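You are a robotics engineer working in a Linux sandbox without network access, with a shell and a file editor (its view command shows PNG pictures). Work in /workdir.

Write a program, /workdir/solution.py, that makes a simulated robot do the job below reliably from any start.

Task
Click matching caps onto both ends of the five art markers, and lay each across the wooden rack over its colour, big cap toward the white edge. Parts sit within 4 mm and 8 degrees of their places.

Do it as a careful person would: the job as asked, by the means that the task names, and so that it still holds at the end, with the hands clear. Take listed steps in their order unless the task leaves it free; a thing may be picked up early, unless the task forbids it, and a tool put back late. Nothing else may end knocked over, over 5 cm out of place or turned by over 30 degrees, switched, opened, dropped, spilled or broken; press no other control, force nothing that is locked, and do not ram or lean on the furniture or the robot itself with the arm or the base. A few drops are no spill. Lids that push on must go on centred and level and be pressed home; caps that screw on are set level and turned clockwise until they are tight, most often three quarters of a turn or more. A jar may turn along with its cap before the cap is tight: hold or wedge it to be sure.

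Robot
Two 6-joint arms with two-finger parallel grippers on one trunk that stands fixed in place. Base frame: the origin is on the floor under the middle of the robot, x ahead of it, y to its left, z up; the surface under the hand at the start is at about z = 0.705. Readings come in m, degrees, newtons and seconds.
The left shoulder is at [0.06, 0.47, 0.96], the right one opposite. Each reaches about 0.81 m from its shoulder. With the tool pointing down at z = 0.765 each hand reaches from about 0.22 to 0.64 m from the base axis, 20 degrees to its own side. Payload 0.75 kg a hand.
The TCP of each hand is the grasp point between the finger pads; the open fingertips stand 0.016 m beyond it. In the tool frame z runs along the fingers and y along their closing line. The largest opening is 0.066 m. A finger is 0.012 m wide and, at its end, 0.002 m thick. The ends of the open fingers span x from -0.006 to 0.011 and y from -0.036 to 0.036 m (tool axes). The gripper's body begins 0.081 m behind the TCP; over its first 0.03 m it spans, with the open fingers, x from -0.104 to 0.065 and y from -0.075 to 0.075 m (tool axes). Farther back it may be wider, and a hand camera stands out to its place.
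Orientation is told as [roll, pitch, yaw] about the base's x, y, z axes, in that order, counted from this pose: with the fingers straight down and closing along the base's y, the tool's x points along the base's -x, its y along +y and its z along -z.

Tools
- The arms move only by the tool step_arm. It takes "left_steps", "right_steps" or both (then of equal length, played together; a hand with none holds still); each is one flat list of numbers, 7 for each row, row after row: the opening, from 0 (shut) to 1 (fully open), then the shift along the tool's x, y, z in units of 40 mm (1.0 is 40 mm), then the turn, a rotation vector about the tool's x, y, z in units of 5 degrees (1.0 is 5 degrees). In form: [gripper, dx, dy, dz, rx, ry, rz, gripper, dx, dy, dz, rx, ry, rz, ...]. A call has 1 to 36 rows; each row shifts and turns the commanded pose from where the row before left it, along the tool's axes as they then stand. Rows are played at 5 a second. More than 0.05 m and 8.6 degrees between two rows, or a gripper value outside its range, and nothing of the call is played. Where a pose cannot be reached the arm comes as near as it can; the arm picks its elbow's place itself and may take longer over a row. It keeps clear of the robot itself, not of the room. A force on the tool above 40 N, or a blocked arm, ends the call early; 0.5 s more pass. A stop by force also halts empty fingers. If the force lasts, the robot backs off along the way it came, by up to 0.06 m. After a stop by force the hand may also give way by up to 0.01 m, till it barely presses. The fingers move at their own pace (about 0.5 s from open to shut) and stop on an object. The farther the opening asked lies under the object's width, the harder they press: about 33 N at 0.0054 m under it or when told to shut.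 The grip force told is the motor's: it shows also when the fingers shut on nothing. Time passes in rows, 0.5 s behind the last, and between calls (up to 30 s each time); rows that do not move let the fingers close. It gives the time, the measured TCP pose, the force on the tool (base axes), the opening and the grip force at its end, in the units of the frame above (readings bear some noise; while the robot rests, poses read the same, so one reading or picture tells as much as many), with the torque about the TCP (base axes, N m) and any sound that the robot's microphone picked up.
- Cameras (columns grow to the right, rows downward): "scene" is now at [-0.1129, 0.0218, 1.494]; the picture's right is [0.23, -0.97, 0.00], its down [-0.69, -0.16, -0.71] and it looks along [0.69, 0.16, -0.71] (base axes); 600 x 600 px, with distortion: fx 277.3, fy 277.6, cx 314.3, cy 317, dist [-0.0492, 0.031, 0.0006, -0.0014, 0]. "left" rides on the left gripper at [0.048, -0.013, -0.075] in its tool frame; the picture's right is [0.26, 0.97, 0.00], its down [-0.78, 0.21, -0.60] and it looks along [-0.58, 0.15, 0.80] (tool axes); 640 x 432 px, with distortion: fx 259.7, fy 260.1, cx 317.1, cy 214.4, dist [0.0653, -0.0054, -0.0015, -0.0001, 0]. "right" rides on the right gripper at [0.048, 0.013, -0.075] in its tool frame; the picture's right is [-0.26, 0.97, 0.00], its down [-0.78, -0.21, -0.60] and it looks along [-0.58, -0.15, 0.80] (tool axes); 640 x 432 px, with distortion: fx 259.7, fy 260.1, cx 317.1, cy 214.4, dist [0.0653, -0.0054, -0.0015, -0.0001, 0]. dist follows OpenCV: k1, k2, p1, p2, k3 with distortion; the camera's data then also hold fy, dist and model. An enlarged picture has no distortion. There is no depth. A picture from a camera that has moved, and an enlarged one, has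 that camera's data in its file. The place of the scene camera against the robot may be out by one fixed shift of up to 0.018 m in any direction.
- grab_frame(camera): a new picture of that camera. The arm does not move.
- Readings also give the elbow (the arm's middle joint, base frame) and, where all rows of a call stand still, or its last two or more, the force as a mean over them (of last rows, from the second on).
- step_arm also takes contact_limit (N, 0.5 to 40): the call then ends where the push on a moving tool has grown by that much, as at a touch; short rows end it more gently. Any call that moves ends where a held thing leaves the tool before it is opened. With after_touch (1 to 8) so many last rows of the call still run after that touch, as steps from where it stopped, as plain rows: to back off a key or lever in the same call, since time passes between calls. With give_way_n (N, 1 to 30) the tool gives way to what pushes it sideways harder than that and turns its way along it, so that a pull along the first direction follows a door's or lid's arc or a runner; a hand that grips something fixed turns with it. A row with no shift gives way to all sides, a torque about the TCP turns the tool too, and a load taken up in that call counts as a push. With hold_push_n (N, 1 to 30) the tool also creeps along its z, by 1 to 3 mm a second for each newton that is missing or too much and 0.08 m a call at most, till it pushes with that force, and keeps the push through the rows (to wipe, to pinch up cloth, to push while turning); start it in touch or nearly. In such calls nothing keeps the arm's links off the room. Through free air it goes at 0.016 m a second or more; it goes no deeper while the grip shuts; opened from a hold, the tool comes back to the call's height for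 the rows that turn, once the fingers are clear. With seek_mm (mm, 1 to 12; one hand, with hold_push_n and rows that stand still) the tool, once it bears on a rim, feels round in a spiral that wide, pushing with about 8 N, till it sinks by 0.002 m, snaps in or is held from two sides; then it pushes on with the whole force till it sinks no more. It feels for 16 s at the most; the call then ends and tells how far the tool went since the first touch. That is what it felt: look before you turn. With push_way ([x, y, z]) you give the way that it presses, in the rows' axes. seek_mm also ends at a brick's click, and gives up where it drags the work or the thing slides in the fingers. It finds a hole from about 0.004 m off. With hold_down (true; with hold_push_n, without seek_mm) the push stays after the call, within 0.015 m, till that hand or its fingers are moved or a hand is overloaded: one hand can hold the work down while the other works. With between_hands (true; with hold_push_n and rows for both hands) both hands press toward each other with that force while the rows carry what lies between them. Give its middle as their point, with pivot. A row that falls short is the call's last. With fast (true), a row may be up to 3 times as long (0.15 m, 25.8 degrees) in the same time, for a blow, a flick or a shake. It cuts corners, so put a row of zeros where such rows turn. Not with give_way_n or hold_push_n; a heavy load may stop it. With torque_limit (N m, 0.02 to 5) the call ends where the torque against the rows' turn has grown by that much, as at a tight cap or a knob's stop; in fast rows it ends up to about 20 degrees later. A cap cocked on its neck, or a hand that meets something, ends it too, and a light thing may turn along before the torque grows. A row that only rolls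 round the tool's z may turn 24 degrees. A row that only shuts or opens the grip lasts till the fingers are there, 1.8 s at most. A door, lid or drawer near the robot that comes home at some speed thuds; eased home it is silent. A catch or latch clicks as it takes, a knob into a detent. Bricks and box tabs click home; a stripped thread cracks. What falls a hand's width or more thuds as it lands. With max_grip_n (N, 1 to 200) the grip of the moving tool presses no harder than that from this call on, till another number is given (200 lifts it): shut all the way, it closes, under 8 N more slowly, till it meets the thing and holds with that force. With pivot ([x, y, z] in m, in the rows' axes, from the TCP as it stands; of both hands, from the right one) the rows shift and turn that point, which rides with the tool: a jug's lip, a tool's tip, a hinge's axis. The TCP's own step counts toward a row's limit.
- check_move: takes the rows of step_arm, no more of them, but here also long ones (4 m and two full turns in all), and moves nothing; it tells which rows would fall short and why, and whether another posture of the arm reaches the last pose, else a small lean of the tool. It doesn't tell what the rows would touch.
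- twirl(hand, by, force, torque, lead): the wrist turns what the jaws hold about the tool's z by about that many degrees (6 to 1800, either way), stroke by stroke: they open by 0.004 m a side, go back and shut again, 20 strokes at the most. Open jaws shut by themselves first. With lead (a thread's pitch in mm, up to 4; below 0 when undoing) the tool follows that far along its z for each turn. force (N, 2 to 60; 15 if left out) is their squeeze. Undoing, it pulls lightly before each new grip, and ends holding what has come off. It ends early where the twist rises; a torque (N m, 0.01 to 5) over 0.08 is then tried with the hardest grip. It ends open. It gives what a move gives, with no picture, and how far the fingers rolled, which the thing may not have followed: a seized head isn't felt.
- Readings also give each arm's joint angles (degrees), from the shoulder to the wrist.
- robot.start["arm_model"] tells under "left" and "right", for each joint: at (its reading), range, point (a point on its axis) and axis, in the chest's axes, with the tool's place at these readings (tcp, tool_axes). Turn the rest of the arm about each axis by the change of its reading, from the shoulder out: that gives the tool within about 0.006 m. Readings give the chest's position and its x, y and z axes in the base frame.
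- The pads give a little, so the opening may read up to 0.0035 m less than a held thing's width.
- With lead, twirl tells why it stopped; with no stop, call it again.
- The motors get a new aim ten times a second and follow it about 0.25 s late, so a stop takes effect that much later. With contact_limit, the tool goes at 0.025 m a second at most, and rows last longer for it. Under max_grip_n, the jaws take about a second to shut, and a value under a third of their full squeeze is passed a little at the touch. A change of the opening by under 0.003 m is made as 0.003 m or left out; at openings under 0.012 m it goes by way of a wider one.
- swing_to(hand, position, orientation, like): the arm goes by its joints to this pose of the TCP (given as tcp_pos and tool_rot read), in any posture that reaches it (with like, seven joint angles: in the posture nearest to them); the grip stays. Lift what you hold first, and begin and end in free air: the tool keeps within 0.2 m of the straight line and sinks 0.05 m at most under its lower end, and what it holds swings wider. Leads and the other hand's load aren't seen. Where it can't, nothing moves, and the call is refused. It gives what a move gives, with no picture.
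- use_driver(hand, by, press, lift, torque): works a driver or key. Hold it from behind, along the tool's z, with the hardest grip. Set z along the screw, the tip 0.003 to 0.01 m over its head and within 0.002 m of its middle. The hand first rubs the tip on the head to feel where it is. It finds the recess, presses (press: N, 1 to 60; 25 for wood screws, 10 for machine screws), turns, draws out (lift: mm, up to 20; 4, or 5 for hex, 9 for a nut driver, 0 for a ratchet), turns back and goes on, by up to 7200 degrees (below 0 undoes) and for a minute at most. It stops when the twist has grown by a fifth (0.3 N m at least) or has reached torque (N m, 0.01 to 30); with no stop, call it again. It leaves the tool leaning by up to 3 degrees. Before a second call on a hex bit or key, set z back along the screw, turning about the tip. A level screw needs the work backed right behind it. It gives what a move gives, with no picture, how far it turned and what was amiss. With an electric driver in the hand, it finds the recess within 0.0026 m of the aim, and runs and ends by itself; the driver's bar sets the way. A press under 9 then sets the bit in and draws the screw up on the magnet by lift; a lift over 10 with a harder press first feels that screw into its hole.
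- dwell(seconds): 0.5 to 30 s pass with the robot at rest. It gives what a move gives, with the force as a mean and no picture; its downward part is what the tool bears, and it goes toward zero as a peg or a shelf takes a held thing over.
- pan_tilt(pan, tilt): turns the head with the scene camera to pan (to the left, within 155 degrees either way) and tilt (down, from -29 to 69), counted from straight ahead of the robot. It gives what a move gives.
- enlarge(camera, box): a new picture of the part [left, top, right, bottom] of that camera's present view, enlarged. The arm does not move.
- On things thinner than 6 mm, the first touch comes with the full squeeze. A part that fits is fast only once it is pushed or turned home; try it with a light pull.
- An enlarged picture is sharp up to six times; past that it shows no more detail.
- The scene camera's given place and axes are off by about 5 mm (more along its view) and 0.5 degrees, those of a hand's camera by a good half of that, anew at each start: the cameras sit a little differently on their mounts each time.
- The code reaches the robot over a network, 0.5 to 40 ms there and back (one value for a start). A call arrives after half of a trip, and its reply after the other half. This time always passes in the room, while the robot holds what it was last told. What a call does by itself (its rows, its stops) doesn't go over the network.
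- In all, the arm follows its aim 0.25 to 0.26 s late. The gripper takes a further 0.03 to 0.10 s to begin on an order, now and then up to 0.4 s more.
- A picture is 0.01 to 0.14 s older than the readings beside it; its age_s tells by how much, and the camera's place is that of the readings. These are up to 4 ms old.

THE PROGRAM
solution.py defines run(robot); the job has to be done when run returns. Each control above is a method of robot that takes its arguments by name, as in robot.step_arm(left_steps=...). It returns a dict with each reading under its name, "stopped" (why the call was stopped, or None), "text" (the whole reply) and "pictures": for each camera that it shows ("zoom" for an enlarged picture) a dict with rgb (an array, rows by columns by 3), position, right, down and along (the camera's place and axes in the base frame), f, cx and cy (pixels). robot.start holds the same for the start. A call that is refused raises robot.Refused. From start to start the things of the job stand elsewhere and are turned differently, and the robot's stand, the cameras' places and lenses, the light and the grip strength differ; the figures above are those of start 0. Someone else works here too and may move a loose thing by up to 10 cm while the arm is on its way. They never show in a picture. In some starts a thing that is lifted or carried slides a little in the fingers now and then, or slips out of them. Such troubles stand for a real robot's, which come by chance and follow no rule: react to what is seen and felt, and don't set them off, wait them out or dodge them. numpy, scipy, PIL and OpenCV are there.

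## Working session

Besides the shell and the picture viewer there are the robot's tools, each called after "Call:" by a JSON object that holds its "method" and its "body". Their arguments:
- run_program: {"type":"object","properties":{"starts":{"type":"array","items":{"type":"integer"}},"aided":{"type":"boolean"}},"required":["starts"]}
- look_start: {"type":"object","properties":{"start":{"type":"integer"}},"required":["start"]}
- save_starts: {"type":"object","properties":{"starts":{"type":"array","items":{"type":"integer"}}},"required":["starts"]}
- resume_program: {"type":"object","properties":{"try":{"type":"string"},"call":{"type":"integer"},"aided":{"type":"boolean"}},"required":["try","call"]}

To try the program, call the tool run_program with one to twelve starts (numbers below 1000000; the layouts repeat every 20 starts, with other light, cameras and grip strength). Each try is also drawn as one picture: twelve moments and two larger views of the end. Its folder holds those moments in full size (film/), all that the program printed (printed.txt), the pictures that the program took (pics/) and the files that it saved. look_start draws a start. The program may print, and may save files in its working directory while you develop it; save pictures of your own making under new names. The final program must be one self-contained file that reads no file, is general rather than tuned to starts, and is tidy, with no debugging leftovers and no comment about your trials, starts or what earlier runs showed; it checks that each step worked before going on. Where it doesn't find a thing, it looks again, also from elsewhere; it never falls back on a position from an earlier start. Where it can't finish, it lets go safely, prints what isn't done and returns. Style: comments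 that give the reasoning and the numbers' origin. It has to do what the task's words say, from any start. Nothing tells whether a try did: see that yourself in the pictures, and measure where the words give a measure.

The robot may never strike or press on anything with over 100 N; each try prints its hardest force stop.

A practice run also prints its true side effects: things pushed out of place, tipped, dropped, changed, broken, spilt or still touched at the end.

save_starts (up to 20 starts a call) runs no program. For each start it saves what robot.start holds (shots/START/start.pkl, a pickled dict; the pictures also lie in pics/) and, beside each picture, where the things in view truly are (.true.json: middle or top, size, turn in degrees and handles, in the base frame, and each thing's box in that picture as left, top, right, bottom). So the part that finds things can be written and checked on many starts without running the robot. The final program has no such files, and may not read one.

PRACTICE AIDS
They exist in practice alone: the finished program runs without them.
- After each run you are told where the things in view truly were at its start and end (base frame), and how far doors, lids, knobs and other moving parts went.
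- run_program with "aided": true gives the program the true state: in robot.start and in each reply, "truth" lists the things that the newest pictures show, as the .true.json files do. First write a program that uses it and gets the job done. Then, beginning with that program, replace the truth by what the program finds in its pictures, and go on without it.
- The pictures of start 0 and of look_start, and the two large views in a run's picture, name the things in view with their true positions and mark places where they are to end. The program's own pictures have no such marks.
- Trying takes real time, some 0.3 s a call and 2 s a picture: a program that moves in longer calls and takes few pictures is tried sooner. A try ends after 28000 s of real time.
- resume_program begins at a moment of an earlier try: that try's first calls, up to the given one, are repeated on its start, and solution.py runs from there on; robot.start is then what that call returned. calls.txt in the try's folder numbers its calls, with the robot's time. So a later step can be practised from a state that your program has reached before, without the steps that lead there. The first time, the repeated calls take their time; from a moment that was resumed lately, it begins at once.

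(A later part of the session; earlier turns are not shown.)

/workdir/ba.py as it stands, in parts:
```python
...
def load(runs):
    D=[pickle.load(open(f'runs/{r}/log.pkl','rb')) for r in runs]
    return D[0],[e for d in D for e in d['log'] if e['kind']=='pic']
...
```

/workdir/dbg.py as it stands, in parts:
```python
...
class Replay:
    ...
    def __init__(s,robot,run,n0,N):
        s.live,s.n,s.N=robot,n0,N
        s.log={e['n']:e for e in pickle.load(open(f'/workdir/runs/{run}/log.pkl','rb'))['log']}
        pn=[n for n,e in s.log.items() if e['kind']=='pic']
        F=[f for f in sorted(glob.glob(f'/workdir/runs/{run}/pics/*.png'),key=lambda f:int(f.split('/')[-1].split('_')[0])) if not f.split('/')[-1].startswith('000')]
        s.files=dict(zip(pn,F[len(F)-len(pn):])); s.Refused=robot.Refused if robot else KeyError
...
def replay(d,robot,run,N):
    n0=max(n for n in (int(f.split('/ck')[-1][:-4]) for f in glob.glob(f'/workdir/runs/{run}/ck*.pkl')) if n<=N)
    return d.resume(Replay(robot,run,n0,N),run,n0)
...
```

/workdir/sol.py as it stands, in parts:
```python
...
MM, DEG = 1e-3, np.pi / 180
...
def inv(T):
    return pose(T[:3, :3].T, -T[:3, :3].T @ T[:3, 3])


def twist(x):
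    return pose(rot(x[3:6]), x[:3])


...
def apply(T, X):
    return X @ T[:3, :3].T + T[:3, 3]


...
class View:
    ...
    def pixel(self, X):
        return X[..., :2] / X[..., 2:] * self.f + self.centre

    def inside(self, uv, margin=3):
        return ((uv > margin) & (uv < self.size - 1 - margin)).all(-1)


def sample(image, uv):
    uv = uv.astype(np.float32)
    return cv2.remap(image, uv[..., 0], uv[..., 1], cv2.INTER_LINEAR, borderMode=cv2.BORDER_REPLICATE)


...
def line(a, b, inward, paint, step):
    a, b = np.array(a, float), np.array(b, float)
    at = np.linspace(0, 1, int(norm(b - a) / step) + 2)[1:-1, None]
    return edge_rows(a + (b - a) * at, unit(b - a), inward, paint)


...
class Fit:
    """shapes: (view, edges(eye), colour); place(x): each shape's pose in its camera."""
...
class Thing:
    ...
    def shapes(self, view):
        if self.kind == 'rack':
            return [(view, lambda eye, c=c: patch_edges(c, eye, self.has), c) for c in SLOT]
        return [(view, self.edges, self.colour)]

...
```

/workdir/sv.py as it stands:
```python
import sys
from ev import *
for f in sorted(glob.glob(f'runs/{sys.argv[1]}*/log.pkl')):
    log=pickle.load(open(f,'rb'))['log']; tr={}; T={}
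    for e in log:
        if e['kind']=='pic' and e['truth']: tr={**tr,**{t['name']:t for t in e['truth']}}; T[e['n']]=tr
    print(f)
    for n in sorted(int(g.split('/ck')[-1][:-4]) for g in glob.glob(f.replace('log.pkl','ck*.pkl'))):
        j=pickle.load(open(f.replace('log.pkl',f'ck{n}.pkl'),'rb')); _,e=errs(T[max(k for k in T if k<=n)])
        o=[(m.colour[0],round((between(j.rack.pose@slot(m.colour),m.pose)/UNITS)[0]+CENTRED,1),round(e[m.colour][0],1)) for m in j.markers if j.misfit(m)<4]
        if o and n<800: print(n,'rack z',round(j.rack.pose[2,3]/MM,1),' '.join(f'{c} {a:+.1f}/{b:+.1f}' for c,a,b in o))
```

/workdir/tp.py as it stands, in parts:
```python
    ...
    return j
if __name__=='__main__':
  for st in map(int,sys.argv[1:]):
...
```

Call:
{"method": "run_program", "body": {"starts": [11,12,15,5,17,9], "aided": true}}

```text
start 11: the program ran to its end; ended at 1281 s after 796 calls; force stops 0; side effects: none; picture: runs/025_start11/film.png
truly, at the start (base frame, m): wooden marker rack middle [0.492, -0.04, 0.726], turned 136.0 degrees; red art marker middle [0.422, 0.195, 0.721], turned 104.0 degrees; yellow art marker middle [0.331, 0.19, 0.721], turned 112.0 degrees; green art marker middle [0.27, 0.175, 0.721], turned 105.0 degrees; blue art marker middle [0.479, 0.18, 0.721], turned 111.0 degrees; purple art marker middle [0.377, 0.17, 0.721], turned 109.0 degrees; big red art marker cap middle [0.37, -0.183, 0.722], turned 115.0 degrees; small red art marker cap middle [0.31, -0.291, 0.721], turned 106.0 degrees; big yellow art marker cap middle [0.264, -0.188, 0.722], turned 105.0 degrees; small yellow art marker cap middle [0.468, -0.295, 0.721], turned 83.0 degrees; big green art marker cap middle [0.472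, -0.188, 0.722], turned 118.0 degrees; small green art marker cap middle [0.367, -0.3, 0.721], turned 87.0 degrees; big blue art marker cap middle [0.322, -0.203, 0.722], turned 123.0 degrees; small blue art marker cap middle [0.413, -0.285, 0.721], turned 101.0 degrees; big purple art marker cap middle [0.415, -0.198, 0.722], turned 101.0 degrees; small purple art marker cap middle [0.266, -0.297, 0.721], turned 92.0 degrees
truly, at the end (base frame, m): wooden marker rack middle [0.493, -0.039, 0.726], turned 136.0 degrees; red art marker middle [0.444, -0.081, 0.738], turned 46.0 degrees; yellow art marker middle [0.467, -0.058, 0.738], turned -134.0 degrees; green art marker middle [0.488, -0.034, 0.738], turned -134.0 degrees; blue art marker middle [0.51, -0.012, 0.738], turned 46.0 degrees; purple art marker middle [0.533, 0.011, 0.738], turned -134.0 degrees; big red art marker cap middle [0.41, -0.048, 0.738], turned -134.0 degrees; small red art marker cap middle [0.498, -0.133, 0.738], turned 45.0 degrees; big yellow art marker cap middle [0.432, -0.025, 0.738], turned -134.0 degrees; small yellow art marker cap middle [0.521, -0.111, 0.738], turned 46.0 degrees; big green art marker cap middle [0.453, -0.001, 0.738], turned -134.0 degrees; small green art marker cap middle [0.542, -0.086, 0.738], turned 46.0 degrees; big blue art marker cap middle [0.476, 0.022, 0.738], turned -134.0 degrees; small blue art marker cap middle [0.564, -0.064, 0.738], turned 46.0 degrees; big purple art marker cap middle [0.498, 0.045, 0.738], turned 46.0 degrees; small purple art marker cap middle [0.587, -0.041, 0.738], turned -134.0 degrees
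the rack is not where it was: looking again
the rack is not where it was: looking again
the rack is not where it was: looking again
the rack is not where it was: looking again
the rack is not where it was: looking again
the rack is not where it was: looking again
todo [] []

start 12: the program ran to its end; ended at 1201 s after 752 calls; force stops 0; side effects: none; picture: runs/025_start12/film.png
truly, at the start (base frame, m): wooden marker rack middle [0.498, 0.065, 0.726], turned -125.0 degrees; red art marker middle [0.422, 0.245, 0.721], turned 105.0 degrees; yellow art marker middle [0.331, 0.24, 0.721], turned 114.0 degrees; green art marker middle [0.27, 0.225, 0.721], turned 106.0 degrees; blue art marker middle [0.479, 0.23, 0.721], turned 112.0 degrees; purple art marker middle [0.377, 0.22, 0.721], turned 110.0 degrees; big red art marker cap middle [0.37, -0.133, 0.722], turned 116.0 degrees; small red art marker cap middle [0.31, -0.241, 0.721], turned 107.0 degrees; big yellow art marker cap middle [0.264, -0.138, 0.722], turned 106.0 degrees; small yellow art marker cap middle [0.468, -0.245, 0.721], turned 84.0 degrees; big green art marker cap middle [0.473, -0.138, 0.722], turned 119.0 degrees; small green art marker cap middle [0.367, -0.25, 0.721], turned 88.0 degrees; big blue art marker cap middle [0.322, -0.152, 0.722], turned 124.0 degrees; small blue art marker cap middle [0.413, -0.235, 0.721], turned 102.0 degrees; big purple art marker cap middle [0.415, -0.148, 0.722], turned 102.0 degrees; small purple art marker cap middle [0.266, -0.247, 0.721], turned 92.0 degrees
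truly, at the end (base frame, m): wooden marker rack middle [0.499, 0.065, 0.726], turned -125.0 degrees; red art marker middle [0.547, 0.023, 0.738], turned 145.0 degrees; yellow art marker middle [0.521, 0.042, 0.738], turned -35.0 degrees; green art marker middle [0.495, 0.06, 0.738], turned -35.0 degrees; blue art marker middle [0.469, 0.078, 0.738], turned -35.0 degrees; purple art marker middle [0.443, 0.097, 0.738], turned 156.0 degrees; big red art marker cap middle [0.52, -0.017, 0.738], turned 145.0 degrees; small red art marker cap middle [0.59, 0.084, 0.738], turned -35.0 degrees; big yellow art marker cap middle [0.494, 0.002, 0.738], turned -35.0 degrees; small yellow art marker cap middle [0.564, 0.103, 0.738], turned 145.0 degrees; big green art marker cap middle [0.468, 0.02, 0.738], turned -35.0 degrees; small green art marker cap middle [0.538, 0.122, 0.738], turned 145.0 degrees; big blue art marker cap middle [0.442, 0.039, 0.738], turned -35.0 degrees; small blue art marker cap middle [0.512, 0.14, 0.738], turned 145.0 degrees; big purple art marker cap middle [0.416, 0.057, 0.738], turned -35.0 degrees; small purple art marker cap middle [0.486, 0.159, 0.738], turned 145.0 degrees
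todo [] []

start 15: the program ran to its end; ended at 1047 s after 668 calls; force stops 0; side effects: none; picture: runs/025_start15/film.png
truly, at the start (base frame, m): wooden marker rack middle [0.459, 0.076, 0.726], turned -1.0 degrees; red art marker middle [0.572, 0.295, 0.721], turned 79.0 degrees; yellow art marker middle [0.481, 0.29, 0.721], turned 88.0 degrees; green art marker middle [0.42, 0.275, 0.721], turned 80.0 degrees; blue art marker middle [0.629, 0.28, 0.721], turned 86.0 degrees; purple art marker middle [0.527, 0.27, 0.721], turned 84.0 degrees; big red art marker cap middle [0.52, -0.083, 0.722], turned 85.0 degrees; small red art marker cap middle [0.46, -0.191, 0.721], turned 104.0 degrees; big yellow art marker cap middle [0.414, -0.088, 0.722], turned 74.0 degrees; small yellow art marker cap middle [0.618, -0.195, 0.721], turned 81.0 degrees; big green art marker cap middle [0.622, -0.088, 0.722], turned 88.0 degrees; small green art marker cap middle [0.517, -0.2, 0.721], turned 85.0 degrees; big blue art marker cap middle [0.472, -0.103, 0.722], turned 94.0 degrees; small blue art marker cap middle [0.563, -0.185, 0.721], turned 99.0 degrees; big purple art marker cap middle [0.565, -0.098, 0.722], turned 70.0 degrees; small purple art marker cap middle [0.416, -0.197, 0.721], turned 89.0 degrees
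truly, at the end (base frame, m): wooden marker rack middle [0.459, 0.076, 0.726], turned -1.0 degrees; red art marker middle [0.468, 0.139, 0.738], turned 89.0 degrees; yellow art marker middle [0.468, 0.107, 0.738], turned -91.0 degrees; green art marker middle [0.467, 0.075, 0.738], turned -92.0 degrees; blue art marker middle [0.466, 0.044, 0.738], turned -91.0 degrees; purple art marker middle [0.465, 0.012, 0.738], turned 174.0 degrees; big red art marker cap middle [0.516, 0.138, 0.738], turned 89.0 degrees; small red art marker cap middle [0.393, 0.141, 0.738], turned -91.0 degrees; big yellow art marker cap middle [0.516, 0.106, 0.738], turned 89.0 degrees; small yellow art marker cap middle [0.393, 0.109, 0.738], turned -91.0 degrees; big green art marker cap middle [0.515, 0.074, 0.738], turned 89.0 degrees; small green art marker cap middle [0.392, 0.077, 0.738], turned -91.0 degrees; big blue art marker cap middle [0.514, 0.042, 0.738], turned 89.0 degrees; small blue art marker cap middle [0.391, 0.045, 0.738], turned -91.0 degrees; big purple art marker cap middle [0.513, 0.01, 0.738], turned 89.0 degrees; small purple art marker cap middle [0.39, 0.013, 0.738], turned -91.0 degrees
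todo [] []

start 5: the program ran to its end; ended at 1378 s after 852 calls; force stops 0; side effects: none; picture: runs/025_start5/film.png
truly, at the start (base frame, m): wooden marker rack middle [0.564, 0.073, 0.727], turned -74.0 degrees; red art marker middle [0.472, 0.345, 0.721], turned 92.0 degrees; yellow art marker middle [0.381, 0.34, 0.721], turned 101.0 degrees; green art marker middle [0.32, 0.325, 0.721], turned 93.0 degrees; blue art marker middle [0.529, 0.33, 0.721], turned 99.0 degrees; purple art marker middle [0.427, 0.32, 0.721], turned 97.0 degrees; big red art marker cap middle [0.42, -0.033, 0.722], turned 101.0 degrees; small red art marker cap middle [0.36, -0.141, 0.721], turned 105.0 degrees; big yellow art marker cap middle [0.314, -0.038, 0.722], turned 90.0 degrees; small yellow art marker cap middle [0.518, -0.145, 0.721], turned 82.0 degrees; big green art marker cap middle [0.522, -0.038, 0.722], turned 104.0 degrees; small green art marker cap middle [0.417, -0.15, 0.721], turned 86.0 degrees; big blue art marker cap middle [0.372, -0.053, 0.722], turned 110.0 degrees; small blue art marker cap middle [0.463, -0.135, 0.721], turned 100.0 degrees; big purple art marker cap middle [0.465, -0.048, 0.722], turned 86.0 degrees; small purple art marker cap middle [0.316, -0.147, 0.721], turned 90.0 degrees
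truly, at the end (base frame, m): wooden marker rack middle [0.563, 0.077, 0.726], turned -72.0 degrees; red art marker middle [0.626, 0.09, 0.738], turned 18.0 degrees; yellow art marker middle [0.596, 0.08, 0.738], turned -178.0 degrees; green art marker middle [0.566, 0.07, 0.738], turned -178.0 degrees; blue art marker middle [0.535, 0.06, 0.738], turned 18.0 degrees; purple art marker middle [0.505, 0.05, 0.738], turned 18.0 degrees; big red art marker cap middle [0.641, 0.044, 0.738], turned 18.0 degrees; small red art marker cap middle [0.604, 0.161, 0.738], turned -162.0 degrees; big yellow art marker cap middle [0.611, 0.034, 0.738], turned 18.0 degrees; small yellow art marker cap middle [0.573, 0.151, 0.738], turned -162.0 degrees; big green art marker cap middle [0.58, 0.024, 0.738], turned 18.0 degrees; small green art marker cap middle [0.543, 0.141, 0.738], turned -162.0 degrees; big blue art marker cap middle [0.55, 0.014, 0.738], turned 18.0 degrees; small blue art marker cap middle [0.513, 0.131, 0.738], turned -162.0 degrees; big purple art marker cap middle [0.519, 0.004, 0.738], turned 18.0 degrees; small purple art marker cap middle [0.482, 0.122, 0.738], turned -162.0 degrees
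the red marker is not where it was: looking again
todo [] []

start 17: the program ran to its end; ended at 1856 s after 1089 calls; force stops 0; side effects: none; picture: runs/025_start17/film.png
truly, at the start (base frame, m): wooden marker rack middle [0.569, -0.089, 0.726], turned -21.0 degrees; red art marker middle [0.523, 0.15, 0.721], turned 101.0 degrees; yellow art marker middle [0.432, 0.145, 0.721], turned 110.0 degrees; green art marker middle [0.371, 0.129, 0.721], turned 102.0 degrees; blue art marker middle [0.58, 0.136, 0.721], turned 108.0 degrees; purple art marker middle [0.478, 0.125, 0.721], turned 106.0 degrees; big red art marker cap middle [0.474, -0.228, 0.722], turned 111.0 degrees; small red art marker cap middle [0.415, -0.336, 0.721], turned 107.0 degrees; big yellow art marker cap middle [0.368, -0.234, 0.722], turned 101.0 degrees; small yellow art marker cap middle [0.573, -0.34, 0.721], turned 84.0 degrees; big green art marker cap middle [0.576, -0.232, 0.722], turned 114.0 degrees; small green art marker cap middle [0.472, -0.345, 0.721], turned 88.0 degrees; big blue art marker cap middle [0.426, -0.248, 0.722], turned 120.0 degrees; small blue art marker cap middle [0.518, -0.33, 0.721], turned 102.0 degrees; big purple art marker cap middle [0.519, -0.243, 0.722], turned 97.0 degrees; small purple art marker cap middle [0.371, -0.343, 0.721], turned 92.0 degrees
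truly, at the end (base frame, m): wooden marker rack middle [0.57, -0.088, 0.726], turned -21.0 degrees; red art marker middle [0.6, -0.031, 0.738], turned 69.0 degrees; yellow art marker middle [0.367, 0.053, 0.722], turned 179.0 degrees; green art marker middle [0.576, -0.09, 0.738], turned 69.0 degrees; blue art marker middle [0.566, -0.121, 0.738], turned 69.0 degrees; purple art marker middle [0.556, -0.151, 0.738], turned 69.0 degrees; big red art marker cap middle [0.645, -0.048, 0.738], turned -111.0 degrees; small red art marker cap middle [0.529, -0.004, 0.738], turned 69.0 degrees; big yellow art marker cap middle [0.368, 0.101, 0.723], turned -179.0 degrees; small yellow art marker cap middle [0.367, -0.022, 0.721], turned 1.0 degrees; big green art marker cap middle [0.621, -0.107, 0.738], turned -110.0 degrees; small green art marker cap middle [0.506, -0.064, 0.738], turned 69.0 degrees; big blue art marker cap middle [0.611, -0.138, 0.738], turned -110.0 degrees; small blue art marker cap middle [0.496, -0.094, 0.738], turned -111.0 degrees; big purple art marker cap middle [0.601, -0.168, 0.738], turned -110.0 degrees; small purple art marker cap middle [0.486, -0.125, 0.738], turned 70.0 degrees
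the rack is not where it was: looking again
the rack is not where it was: looking again
the rack is not where it was: looking again
the rack is not where it was: looking again
the rack is not where it was: looking again
the rack is not where it was: looking again
the rack is not where it was: looking again
the rack is not where it was: looking again
the rack is not where it was: looking again
the rack is not where it was: looking again
the rack is not where it was: looking again
the rack is not where it was: looking again
the rack is not where it was: looking again
the big red cap is nowhere to be seen: looking again
todo ['yellow marker'] []

start 9: the program ran to its end; ended at 2020 s after 1217 calls; force stops 0; side effects: none; picture: runs/025_start9/film.png
truly, at the start (base frame, m): wooden marker rack middle [0.527, 0.07, 0.725], turned 78.0 degrees; red art marker middle [0.422, 0.245, 0.721], turned 106.0 degrees; yellow art marker middle [0.331, 0.24, 0.721], turned 115.0 degrees; green art marker middle [0.27, 0.225, 0.721], turned 107.0 degrees; blue art marker middle [0.479, 0.23, 0.721], turned 113.0 degrees; purple art marker middle [0.377, 0.22, 0.721], turned 111.0 degrees; big red art marker cap middle [0.37, -0.133, 0.722], turned 118.0 degrees; small red art marker cap middle [0.31, -0.241, 0.721], turned 107.0 degrees; big yellow art marker cap middle [0.264, -0.138, 0.722], turned 108.0 degrees; small yellow art marker cap middle [0.468, -0.245, 0.721], turned 84.0 degrees; big green art marker cap middle [0.472, -0.138, 0.722], turned 121.0 degrees; small green art marker cap middle [0.367, -0.25, 0.721], turned 88.0 degrees; big blue art marker cap middle [0.322, -0.153, 0.722], turned 126.0 degrees; small blue art marker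 cap middle [0.413, -0.235, 0.721], turned 102.0 degrees; big purple art marker cap middle [0.415, -0.148, 0.722], turned 104.0 degrees; small purple art marker cap middle [0.266, -0.247, 0.721], turned 92.0 degrees
truly, at the end (base frame, m): wooden marker rack middle [0.534, 0.067, 0.724], turned 80.0 degrees; red art marker middle [0.474, 0.086, 0.742], turned 180.0 degrees; yellow art marker middle [0.505, 0.078, 0.739], turned -11.0 degrees; green art marker middle [0.536, 0.074, 0.736], turned -13.0 degrees; blue art marker middle [0.568, 0.07, 0.734], turned -11.0 degrees; purple art marker middle [0.599, 0.065, 0.731], turned 171.0 degrees; big red art marker cap middle [0.482, 0.133, 0.741], turned 170.0 degrees; small red art marker cap middle [0.46, 0.012, 0.743], turned -10.0 degrees; big yellow art marker cap middle [0.513, 0.125, 0.738], turned 171.0 degrees; small yellow art marker cap middle [0.491, 0.004, 0.74], turned -8.0 degrees; big green art marker cap middle [0.545, 0.121, 0.736], turned 170.0 degrees; small green art marker cap middle [0.523, 0.0, 0.738], turned -10.0 degrees; big blue art marker cap middle [0.577, 0.117, 0.733], turned 171.0 degrees; small blue art marker cap middle [0.555, -0.004, 0.735], turned -9.0 degrees; big purple art marker cap middle [0.608, 0.112, 0.73], turned 169.0 degrees; small purple art marker cap middle [0.586, -0.009, 0.732], turned -12.0 degrees
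the purple marker is not where it was: looking again
the rack is not where it was: looking again
the rack is nowhere to be seen: looking again
the rack is not where it was: looking again
todo ['purple marker'] []
```

```bash
cd /workdir; python3 ev.py 025; for s in 11 17 9 5; do echo == $s; grep -E "sight rack|PRINT| shelve " runs/025_start$s/out.txt | sed -e 's/  */ /g' -e 's/\[ /[/g' | cut -c1-90 | head -24; done
```

```text
025_start11
  134 r strain 0.0 roll 0 tilt 4 gx 66 rack [0. 0. 0.] [('red', [-0.6, -0.2, 12.0, -0.3, 123.0])]
  261 r strain 0.2 roll -5 tilt -4 gx 63 rack [0. 0. 0.] [('yellow', [-1.8, -0.0, 12.0, -0.3, 123.0])]
  389 r strain 1.3 roll -10 tilt -6 gx 62 rack [0. 0. 0.] [('green', [-1.0, -0.6, 12.0, -0.3, 123.0])]
  520 l strain 1.6 roll 0 tilt -29 gx 2 rack [0. 0. 0.] [('blue', [-3.6, -0.4, 12.0, -0.3, 123.0])]
  651 l strain 1.1 roll 0 tilt -32 gx 4 rack [0. 0. 0.] []
  690 r strain 0.0 roll 0 tilt -0 gx 3 rack [0. 0. 0.] [('red', [-2.3, 0.1, 12.0, -0.0, 122.3])]
  781 l strain 0.0 roll 0 tilt -20 gx -57 rack [0. 0. 0.] [('purple', [-1.7, 0.1, 12.0, -0.0, 123.8])]
  end {'red': [-2.3, 0.1, -0.0], 'yellow': [-2.9, 0.3, -0.0], 'green': [-1.0, 0.1, 0.3], 'blue': [-1.5, 0.3, -0.3], 'purple': [-1.7, 0.1, -0.0]}
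025_start12
  124 r strain 0.8 roll -5 tilt -24 gx 60 rack [0. 0. 0.] [('red', [0.9, -0.0, 12.0, 0.5, 123.7])]
  261 l strain 2.0 roll 15 tilt 4 gx 3 rack [0. 0. 0.] [('yellow', [-0.7, 0.3, 12.0, 0.3, 122.9])]
  290 r strain 0.1 roll 0 tilt -30 gx 57 rack [0. 0. 0.] [('red', [0.9, -0.0, 12.0, 0.5, 123.7])]
  318 r strain 0.1 roll 0 tilt -30 gx 57 rack [0. 0. 0.] [('red', [-1.9, 0.5, 12.0, 0.5, 123.7])]
  348 r strain 0.1 roll 0 tilt -30 gx -53 rack [0. 0. 0.] [('yellow', [-2.1, 0.6, 12.0, 0.3, 122.9])]
  470 l strain 0.5 roll 10 tilt -1 gx 2 rack [0. 0. 0.] [('green', [-2.5, -0.1, 12.0, 0.7, 122.3])]
  599 l strain 0.1 roll 5 tilt -0 gx 2 rack [0. 0. 0.] [('blue', [-2.0, -0.1, 12.0, 0.3, 122.9])]
  735 l strain 0.0 roll 0 tilt -0 gx 2 rack [0. 0. 0.] [('purple', [-2.3, 0.0, 12.0, 0.5, 123.7])]
  end {'red': [-0.9, -0.1, 0.3], 'yellow': [-1.6, -0.3, 0.3], 'green': [-1.8, -0.2, 0.5], 'blue': [-2.0, -0.1, 0.3], 'purple': [-2.3, 0.0, 0.5]}
025_start15
  124 l strain 0.3 roll -5 tilt 15 gx 2 rack [0. 0. 0.] [('purple', [-1.0, -0.6, 12.0, -0.4, 123.0])]
  258 l strain 0.0 roll 0 tilt 11 gx 2 rack [0. 0. 0.] [('blue', [-0.5, -0.6, 12.0, -0.4, 123.0])]
  392 l strain 0.0 roll 0 tilt 6 gx 3 rack [0. 0. 0.] [('green', [-0.1, -0.6, 12.0, -0.4, 123.0])]
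  521 l strain 0.0 roll 0 tilt 3 gx 2 rack [0. 0. 0.] [('yellow', [0.4, -0.6, 12.0, -0.4, 123.0])]
  648 l strain 0.0 roll 0 tilt 3 gx 2 rack [0. 0. 0.] [('red', [-0.2, -0.6, 12.0, -0.4, 123.0])]
  end {'red': [-0.2, -0.6, -0.4], 'yellow': [0.4, -0.6, -0.4], 'green': [-0.1, -0.6, -0.4], 'blue': [-0.5, -0.6, -0.4], 'purple': [-1.0, -0.6, -0.4]}
025_start17
  127 r strain 0.0 roll 0 tilt -2 gx 63 rack [0. 0. 0.] [('purple', [0.3, 0.5, 12.0, 0.5, 122.8])]
  262 r strain 0.1 roll 5 tilt 2 gx 62 rack [0. 0. 0.] [('blue', [-0.1, 0.4, 12.0, 0.5, 122.8])]
  394 r strain 0.7 roll 10 tilt 4 gx 64 rack [0. 0. 0.] [('green', [-0.6, 0.3, 12.0, 0.5, 122.8])]
  531 r strain 2.3 roll 10 tilt 16 gx 62 rack [0. 0. 0.] [('yellow', [-2.0, -0.1, 12.0, 0.5, 122.8])]
  565 r strain 0.1 roll 5 tilt 5 gx 3 rack [0. 0. 0.] [('purple', [1.6, -0.1, 12.0, 0.5, 122.8])]
  593 r strain 0.2 roll 5 tilt 20 gx 3 rack [0. 0. 0.] [('blue', [-0.6, 0.2, 12.0, 0.7, 123.7])]
  619 r strain 0.2 roll 5 tilt 20 gx 2 rack [0. 0. 0.] [('blue', [-0.1, 0.4, 12.0, 0.5, 122.8])]
  666 r strain 0.5 roll 10 tilt 15 gx -54 rack [0. 0. 0.] [('green', [-1.6, -0.0, 12.0, 0.5, 122.8])]
  1035 r strain 3.4 roll 20 tilt 14 gx 60 rack [0. 0. 0.] [('red', [0.5, 0.5, 12.0, 0.1, 123.1])]
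  1070 l strain 0.8 roll -5 tilt 34 gx 52 rack [0. 0. 0.] [('red', [-1.0, -0.0, 12.0, 0.2, 124.1])]
  end {'red': [-1.0, -0.0, 0.2], 'yellow': [-227.2, 13.0, 110.5], 'green': [-1.6, -0.0, 0.5], 'blue': [0.0, -0.1, 0.1], 'purple': [1.6, -0.1, 0.5]}
025_start5
  131 l strain 2.2 roll 10 tilt 36 gx 3 rack [0. 0. 0.] [('red', [0.4, 0.4, 11.5, -0.5, 123.5])]
  265 l strain 1.0 roll 10 tilt 26 gx 3 rack [0. 0. 0.] [('yellow', [-1.2, -0.5, 11.5, -0.4, 122.6])]
  395 l strain 0.6 roll 5 tilt 20 gx 3 rack [-4. -0.  2.] [('green', [2.9, 0.3, 12.0, -0.5, 122.7])]
  427 l strain 0.0 roll 0 tilt 11 gx 62 rack [0. 0. 0.] [('green', [0.0, 1.2, 13.1, -0.5, 122.8])]
  462 l strain 0.2 roll 5 tilt 22 gx 58 rack [0. 1. 0.] []
  510 l strain 0.4 roll 5 tilt 18 gx 60 rack [0. 1. 0.] []
  543 l strain 0.4 roll 5 tilt 18 gx 59 rack [0. 1. 0.] []
  671 l strain 0.3 roll 5 tilt 15 gx 3 rack [-1. -2.  0.] [('red', [-1.4, 0.8, 12.0, -0.5, 122.7]), ('blue', [-0.0, 0.7, 12.0, -0.5, 122.7])]
  801 l strain 0.3 roll 5 tilt 7 gx 2 rack [0. 0. 0.] [('purple', [-0.6, 0.2, 12.0, -0.6, 123.7])]
  832 l strain 0.4 roll 0 tilt 25 gx 56 rack [0. 0. 0.] [('red', [-0.5, 0.5, 12.0, -0.5, 122.7])]
  end {'red': [-0.5, 0.5, -0.5], 'yellow': [-0.4, 0.4, -0.0], 'green': [-0.3, 0.3, -0.5], 'blue': [-0.0, 0.7, -0.5], 'purple': [-0.6, 0.2, -0.6]}
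025_start9
  132 l strain 0.1 roll -5 tilt 1 gx 3 rack [-1. -2.  0.] [('red', [0.9, 0.5, 12.0, -0.2, 122.8])]
  262 r strain 2.7 roll -15 tilt 33 gx 53 rack [ 0. -1.  0.] []
  396 l strain 2.7 roll -15 tilt -14 gx 3 rack [0. 0. 0.] [('blue', [-0.9, -1.0, 9.0, -0.2, 122.8])]
  428 r strain 2.5 roll -10 tilt 40 gx 47 rack [0. 0. 0.] []
  456 r strain 2.8 roll -10 tilt 37 gx 50 rack [0. 0. 0.] []
  489 r strain 2.4 roll -10 tilt 38 gx 51 rack [0. 0. 0.] []
  520 r strain 2.6 roll -10 tilt 36 gx 51 rack [0. 0. 0.] []
  665 l strain 1.1 roll -10 tilt -11 gx 5 rack [-1. -0.  0.] [('green', [-1.4, -1.4, 12.0, -0.2, 122.8])]
  811 l strain 1.5 roll 0 tilt -14 gx 3 rack [ 0. -1.  0.] [('yellow', [3.3, -0.7, 14.5, -0.1, 123.8])]
  847 l strain 0.9 roll 0 tilt -13 gx 3 rack [0. 0. 0.] [('yellow', [-1.1, -1.2, 15.0, 0.2, 122.6])]
  875 l strain 0.0 roll 0 tilt -10 gx 3 rack [0. 0. 0.] []
  924 l strain 2.8 roll -20 tilt -20 gx 63 rack [0. 0. 0.] []
  957 r strain 3.3 roll -20 tilt 36 gx 51 rack [0. 0. 0.] []
  1048 l strain 0.1 roll -5 tilt -5 gx 3 rack [0. 0. 0.] []
  1075 l strain 0.5 roll 0 tilt -3 gx 67 rack [0. 0. 0.] [('yellow', [-3.3, -0.6, 14.0, 0.2, 123.2])]
  1105 l strain 0.1 roll 0 tilt -10 gx 2 rack [ 0. -0.  1.] []
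  1139 l strain 3.1 roll -20 tilt -14 gx 64 rack [0. 0. 0.] []
  1168 l strain 2.1 roll -15 tilt -8 gx 66 rack [0. 0. 0.] [('blue', [0.6, -1.3, 9.0, -0.3, 123.0])]
  1196 r strain 3.5 roll -20 tilt 37 gx 49 rack [0. 0. 0.] []
  end {'red': [-0.1, -1.0, -0.3], 'yellow': [-2.6, -0.9, -0.3], 'green': [-1.0, -1.1, -0.3], 'blue': [0.6, -1.3, -0.3], 'purple': [1.1, -0.7, -0.3]}
== 11
[134] shelve right 0.0 0.0
[139] sight rack 0.67 [-0.45 0.18 0.21 -1.44 -0.56 0.1 ]
[261] shelve right 0.16543595412187698 -5.0
[265] sight rack 0.64 [0.64 -0.41 -1.04 -1.1 0.34 0.03]
[389] shelve right 1.2871367734775414 -10.0
[393] sight rack 0.66 [0.12 -0.13 -0.86 -0.26 0.33 0.5 ]
[520] shelve left 1.6404672512535134 0.0
[525] sight rack 0.39 [-0.06 -0.35 -0.74 -0.64 0.02 0.12]
[651] shelve left 1.1448426314711342 0.0
[657] sight rack 0.48 [0.12 -0.31 0.05 -0.2 0.02 0.32]
[690] shelve right 0.0 0.0
[693] sight rack 0.49 [-0.14 -0.65 -1.6 -0.04 0.06 0.56]
[721] shelve left 0.0016636732148217353 0.0
[724] sight rack 0.12 [0. -0.03 -0.03 0.01 0.04 -0.11]
[724] PRINT the rack is not where it was: looking again
[731] shelve left 0.0008817948761101233 0.0
[734] sight rack 0.1 [0. -0.1 -0.08 0.03 -0.06 0.17]
[734] PRINT the rack is not where it was: looking again
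[741] shelve left 0.0009832179221608347 0.0
[744] sight rack 0.09 [0. -0.14 -0.11 0.04 -0.01 0.03]
[744] PRINT the rack is not where it was: looking again
[751] shelve left 0.0006874634045665455 0.0
[754] sight rack 0.11 [0. -0.15 -0.12 0.05 -0.07 0.18]
[754] PRINT the rack is not where it was: looking again
== 17
[127] shelve right 0.0 0.0
[132] sight rack 0.6 [-0.76 -0.9 -0.1 1.71 0.65 0.49]
[262] shelve right 0.1489889628091701 5.0
[266] sight rack 0.61 [-0.46 -0.67 -0.41 2.2 0.56 0.85]
[394] shelve right 0.7423841730881304 10.0
[399] sight rack 0.61 [-0.42 0.2 1.03 0.16 0.19 0.44]
[531] shelve right 2.344497638786608 10.0
[536] sight rack 0.57 [-1.14 -0.02 -0.19 2.18 0.42 0.17]
[565] shelve right 0.14090800491643493 5.0
[568] sight rack 0.49 [-1.33 -0.08 0.95 0.24 0.93 -0.06]
[593] shelve right 0.23037260630447265 5.0
[596] sight rack 0.44 [-1.59 0.01 -1.65 2.52 0.16 -0.74]
[619] shelve right 0.2451083330497357 5.0
[622] sight rack 0.44 [-1.36 -0.03 -0.18 1.4 0.43 -0.61]
[646] shelve right 0.5478887800041076 5.0
[649] sight rack 0.22 [-0.76 -0.01 -0.35 0.05 -0.17 0.64]
[649] PRINT the rack is not where it was: looking again
[656] shelve right 0.5078162758929935 10.0
[659] sight rack 0.23 [-0.81 -0.04 -0.63 0.87 -0.29 0.82]
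[659] PRINT the rack is not where it was: looking again
[666] shelve right 0.4883266535359587 10.0
[669] sight rack 0.26 [-1.08 -0.67 -0.38 1.26 -0.24 1.02]
[693] shelve right 3.260972391542958 10.0
[696] sight rack 0.16 [-0.82 0.63 -1.45 0.44 0.21 0.73]
== 9
[132] shelve left 0.12101772892456003 -5.0
[136] sight rack 0.66 [0.97 3.23 -1.81 3.34 1.41 3.78]
[262] shelve right 2.7474790235309263 -14.999999999999998
[266] sight rack 0.72 [0.17 -0.12 -0.53 -0.15 -0.03 -0.3 ]
[396] shelve left 2.6561345923533906 -14.999999999999998
[401] sight rack 0.44 [0.17 -0.15 0.04 4.51 0.27 1.34]
[428] shelve right 2.4748350076316714 -10.0
[431] sight rack 0.66 [0.32 1.62 0.4 3.44 0.44 0.93]
[456] shelve right 2.8377897107850414 -10.0
[459] sight rack 0.66 [0.3 1.6 -0.23 3.11 0.14 0.53]
[489] shelve right 2.414140420459326 -10.0
[492] sight rack 0.67 [0.55 1.75 -0.54 2.61 0.12 0.55]
[520] shelve right 2.6488922278068117 -10.0
[523] sight rack 0.65 [0.18 1.62 -0.13 2.68 -0.02 0.66]
[665] shelve left 1.0787685720484497 -10.0
[669] sight rack 0.47 [-0.37 1.78 -0.99 4.36 0.37 1.82]
[811] shelve left 1.537685348927579 0.0
[816] sight rack 0.36 [-0.07 2.11 0.48 3.8 -0.04 -0.47]
[847] shelve left 0.9294146634802818 0.0
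[850] sight rack 0.53 [-0.86 0.78 -3.51 3.75 -0.25 -0.15]
[875] shelve left 0.022831854739931098 0.0
[878] sight rack 0.4 [-0.45 0.7 -3.08 4.09 -0.3 0.37]
[897] PRINT the purple marker is not where it was: looking again
[924] shelve left 2.7999717066777503 -20.0
== 5
[131] shelve left 2.2029688285145603 10.0
[137] sight rack 0.69 [-0.03 -0.21 0.49 0.31 -1.13 -0.4 ]
[265] shelve left 0.9846266490205885 10.0
[269] sight rack 0.44 [0.16 0.09 0.22 0.07 -0.76 0.07]
[395] shelve left 0.5509769264149594 5.0
[399] sight rack 0.46 [0.14 0.37 -0.21 -0.11 -0.28 -0.14]
[427] shelve left 0.0005172203204207187 0.0
[430] sight rack 0.73 [-0.3 0.7 0.02 -5.67 1.13 0.18]
[462] shelve left 0.21159584360848785 5.0
[465] sight rack 0.84 [-1.07 -1.46 2.24 0.64 0.05 -1.14]
[486] PRINT the red marker is not where it was: looking again
[510] shelve left 0.4219158703884911 5.0
[513] sight rack 0.79 [-0.86 -1.04 2.1 1.14 0.05 -0.64]
[543] shelve left 0.43273384360375844 5.0
[546] sight rack 0.84 [-0.92 -0.86 2.33 1.07 0.14 -0.71]
[671] shelve left 0.2726687711955811 5.0
[676] sight rack 0.45 [0.2 -2.96 1.25 -4.92 1.11 -1.31]
[801] shelve left 0.31784366032047046 5.0
[806] sight rack 0.47 [0.11 0.8 1.04 -1.9 -0.2 0.05]
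[832] shelve left 0.3532911706738867 0.0
[835] sight rack 0.53 [-1.04 1.73 1.57 1.03 -0.1 0.13]
```

```bash
cd /workdir && sed -i 's/ and n<800//' sv.py && python3 sv.py 025 | awk 'NR<60' | cut -c1-110; python3 pc.py 025_start11 m.png 2 1.0 657f 724f; python3 pc.py 025_start17 m2.png 2 1.0 649f 696f; python3 -c "
import cv2,numpy as np
cv2.imwrite('m.png',np.vstack([cv2.imread('m.png'),cv2.imread('m2.png')]))"
```

```text
runs/025_start11/log.pkl
154 rack z 724.0 r +0.0/-0.6
280 rack z 724.0 r -0.9/-0.6 y -1.9/-1.8
408 rack z 724.0 r -0.6/-0.6 y -1.6/-1.8 g -0.5/-1.0
541 rack z 724.0 r -1.0/-0.6 y -1.8/-1.8 g -0.7/-1.0 b -2.7/-3.6
678 rack z 724.0 r -5.6/-5.1 y -3.0/-2.9 g -0.5/-1.3 b -1.0/-1.9
710 rack z 724.1 r -2.4/-2.3 y -2.9/-2.9 g -0.5/-1.0 b -1.1/-1.5
731 rack z 724.1 r -3.6/-2.3 y -3.1/-2.9 g -1.1/-1.0 b -1.4/-1.5
741 rack z 724.1 r -3.5/-2.3 y -3.0/-2.9 g -1.0/-1.0 b -1.4/-1.5
751 rack z 724.1 r -3.4/-2.3 y -3.0/-2.9 g -1.0/-1.0 b -1.4/-1.5
761 rack z 724.1 r -3.5/-2.3 y -3.0/-2.9 g -0.9/-1.0 b -1.3/-1.5
771 rack z 724.1 r -3.4/-2.3 y -2.9/-2.9 g -0.9/-1.0 b -1.4/-1.5
781 rack z 724.1 r -3.5/-2.3 y -3.0/-2.9 g -1.0/-1.0 b -1.4/-1.5
796 rack z 724.1 r -1.3/-2.3 y -1.7/-2.9 g +0.7/-1.0 b +0.3/-1.5 p +0.0/-1.7
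runs/025_start12/log.pkl
145 rack z 724.0 r +0.8/+0.9
279 rack z 724.0 r +3.4/+0.6 y +1.6/-0.7
308 rack z 724.0 r +3.5/+0.9 y +1.8/-0.7
339 rack z 724.0 r +0.9/-1.9 y +1.7/-0.7
365 rack z 723.9 r +1.1/-1.9 y -0.0/-2.1
487 rack z 723.9 r +1.3/-1.9 y +0.0/-2.1 g -0.3/-2.5
618 rack z 723.9 r +1.6/-1.9 y +0.4/-2.1 g -0.2/-2.5 b -0.8/-2.0
752 rack z 723.9 r +1.4/-0.9 y +0.2/-1.6 g -0.3/-1.8 b -0.8/-2.0 p -1.9/-2.3
runs/025_start15/log.pkl
143 rack z 724.0 p -0.9/-1.0
279 rack z 724.0 b +0.3/-0.5 p +0.1/-1.0
410 rack z 724.0 g -0.5/-0.1 b -0.1/-0.5 p -0.3/-1.0
540 rack z 724.0 y -0.7/+0.4 g -1.2/-0.1 b -0.9/-0.5 p -1.4/-1.0
668 rack z 724.1 r -1.7/-0.2 y -0.7/+0.4 g -1.2/-0.1 b -0.8/-0.5 p -1.3/-1.0
runs/025_start17/log.pkl
149 rack z 724.0 p -0.7/+0.3
282 rack z 724.0 b -1.3/-0.1 p -0.4/+0.3
417 rack z 724.0 g -2.3/-0.6 b -2.4/-0.1 p -1.9/+0.3
555 rack z 724.1 y -3.8/-2.0 g -3.6/-1.1 b -3.9/-1.1 p -3.8/-0.6
581 rack z 724.1 y -3.5/-2.0 g -3.4/-1.6 b -3.5/-1.1 p -1.6/+1.6
609 rack z 724.1 y -3.7/-2.0 g -3.5/-0.6 b -4.1/-0.6 p -1.9/+2.1
635 rack z 724.1 y -3.3/-2.2 g -3.1/-1.6 b -2.2/-0.1 p -1.1/+1.4
656 rack z 724.1 y -2.8/-2.2 b -0.6/-0.1 p +1.1/+1.4
666 rack z 724.1 y -3.0/-2.2 b -0.5/-0.1 p +1.3/+1.4
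683 rack z 724.1 y -3.7/-2.2 g -3.3/-1.6 b -2.2/-0.1 p -0.9/+1.4
823 rack z 724.0 g -2.0/-1.6 b -0.6/-0.1 p +1.0/+1.4
833 rack z 724.0 g -1.9/-1.6 b -0.3/-0.1 p +1.5/+1.4
843 rack z 724.0 g -2.1/-1.6 b -0.9/-0.1 p +0.6/+1.4
913 rack z 724.0 g -2.0/-1.6 b -0.5/-0.1 p +1.1/+1.4
1058 rack z 724.0 r +1.1/+0.5 g -2.2/-1.6 b -1.5/-0.1 p -0.3/+1.4
1089 rack z 724.0 r -0.1/-1.0 g -2.2/-1.6 b -1.2/+0.0 p +0.2/+1.6
runs/025_start5/log.pkl
151 rack z 724.0 r +0.5/+0.4
284 rack z 724.0 r +0.1/+0.4 y -1.2/-1.2
416 rack z 724.0 r +0.6/+0.5 y -0.6/-0.5 g +2.6/+2.9
449 rack z 724.0 r +4.6/+0.8 y +0.1/-0.1 g +0.0/+0.0
482 rack z 724.0 r -2.0/-1.9 y +0.0/-0.1 g +0.0/+0.0
498 rack z 724.0 r +1.6/-1.9 y -0.0/-0.1 g +0.0/+0.0
531 rack z 724.0 r +0.6/-2.8 y -0.0/-0.1 g +0.0/+0.0
566 rack z 724.0 r +2.1/-1.1 y -0.0/+0.1 g +0.0/+0.0
691 rack z 724.0 r -3.2/-1.4 y -0.7/-0.4 g -0.9/-0.3 b +0.0/-0.0
821 rack z 724.0 r -3.3/-1.4 y -0.7/-0.4 g -0.9/-0.3 b -0.0/-0.0 p -0.3/-0.6
852 rack z 724.0 r -1.1/-0.5 y -0.7/-0.4 g -0.9/-0.3 b -0.0/-0.0 p -0.4/-0.6
runs/025_start9/log.pkl
193 193
284 284
```

View /workdir/m.png

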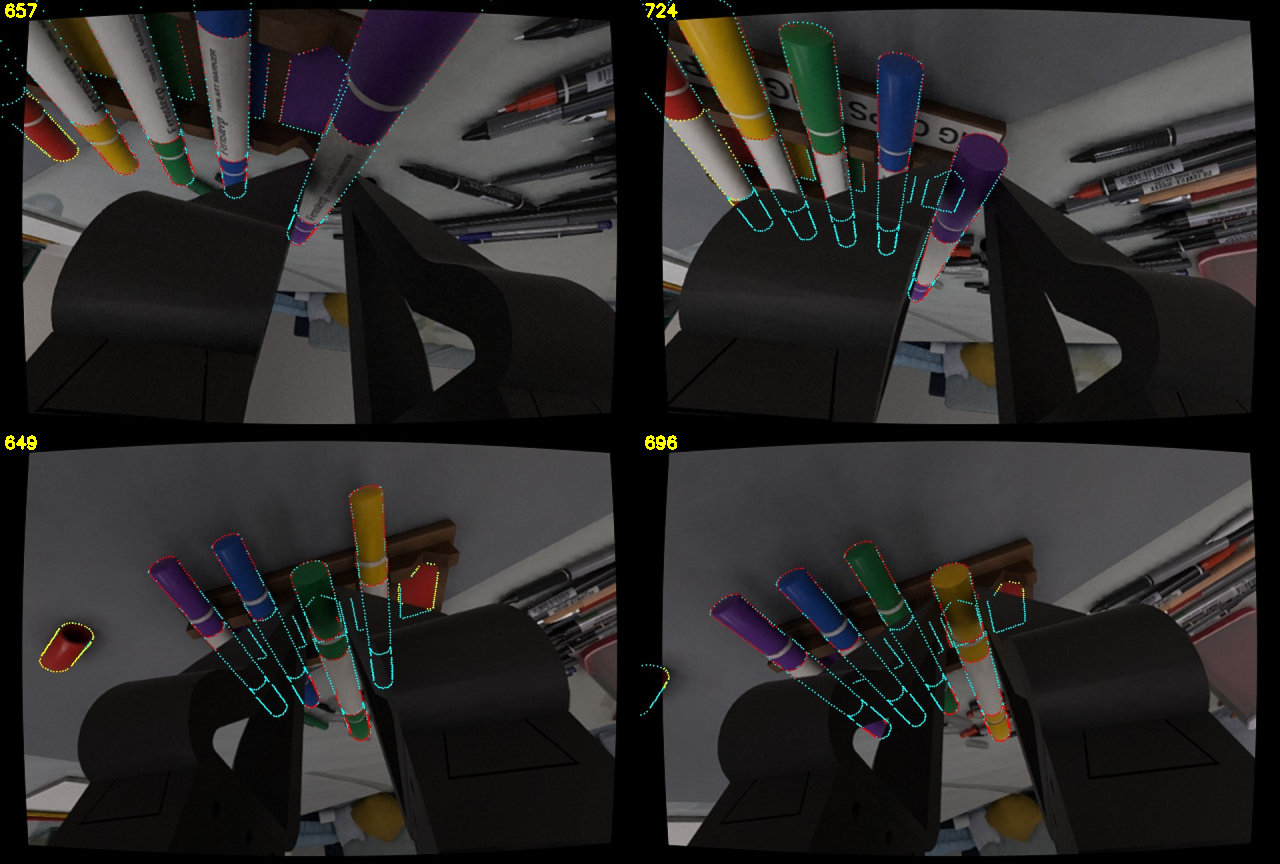

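```bash
cd /workdir && cat > rk.py <<'E'
from dbg import *
def pics(run):
    log=pickle.load(open(f'runs/{run}/log.pkl','rb'))['log']; P=[e for e in log if e['kind']=='pic']
    F=[f for f in sorted(glob.glob(f'runs/{run}/pics/*.png'),key=lambda f:int(f.split('/')[-1].split('_')[0])) if not f.split('/')[-1].startswith('000')]
    return {e['n']:(e,f) for e,f in zip(P,F[len(F)-len(P):])}
def view(e,f): return View({**e['pic'],'rgb':cv2.imread(f)[...,::-1].copy()},e['cam'])
def ck(run,n):
    k=max(m for m in (int(g.split('/ck')[-1][:-4]) for g in glob.glob(f'runs/{run}/ck*.pkl')) if m<=n); return pickle.load(open(f'runs/{run}/ck{k}.pkl','rb'))
if __name__=='__main__':
  ims=[]
  for run in ('025_start15','025_start12','023_start3','025_start5','025_start11','025_start17'):
    P=pics(run); j=ck(run,20); best=[]
    for n,(e,f) in P.items():
        if e['cam']=='scene' or n>140 or n<20: continue
        eye=e['hand'][e['cam']]@e['eye'][e['cam']]; T=inv(eye)@j.rack.pose; v=view(e,f)
        c=apply(T,np.array([[0,0,0],[50*MM,0,0],[-40*MM,0,0]]))
        if c[:,2].min()<.03 or not v.inside(v.pixel(c)).all(): continue
        sh=j.rack.shapes(v); fit=Fit(sh,lambda x:[T@twist(x)]*5,np.r_[[8*MM]*3,[2*DEG]*3],(14,8,5,3,2))
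        best.append((fit.hits.sum(),n,T@twist(fit.x),v))
    if not best: continue
    h,n,T,v=max(best,key=first); print(run,n,h,inv(T)[:3,3]/MM)
    x,y=np.meshgrid(np.arange(-50,65,.25),np.arange(95,-95,-.25)); im=sample(v.raw,v.pixel(apply(T,np.dstack([x,y,0*x])*MM)))[...,::-1]
    im=np.clip(im*(200/np.percentile(im,97)),0,255).astype(np.uint8).copy()
    for X in range(-50,65,10): cv2.line(im,((X+50)*4,0),((X+50)*4,14),(0,255,255),1); cv2.putText(im,str(X),((X+50)*4-8,26),0,.35,(0,255,255),1)
    for Y in range(-90,91,10): cv2.line(im,(0,(95-Y)*4),(14,(95-Y)*4),(0,255,255),1); cv2.putText(im,str(Y),(16,(95-Y)*4+4),0,.35,(0,255,255),1)
    ims.append(im)
  cv2.imwrite('m.png',np.hstack(ims[:4]))
E
python3 rk.py
```

```text
025_start15 79 232 [ -43.74 -327.15  126.07]
025_start12 129 167 [ 76.31  89.28 160.05]
023_start3 66 244 [ -39.48 -213.75  153.63]
025_start5 101 250 [  34.05 -251.17  151.49]
025_start11 139 191 [ 58.98  75.68 159.72]
025_start17 132 164 [-65.93 -68.61 172.61]
```

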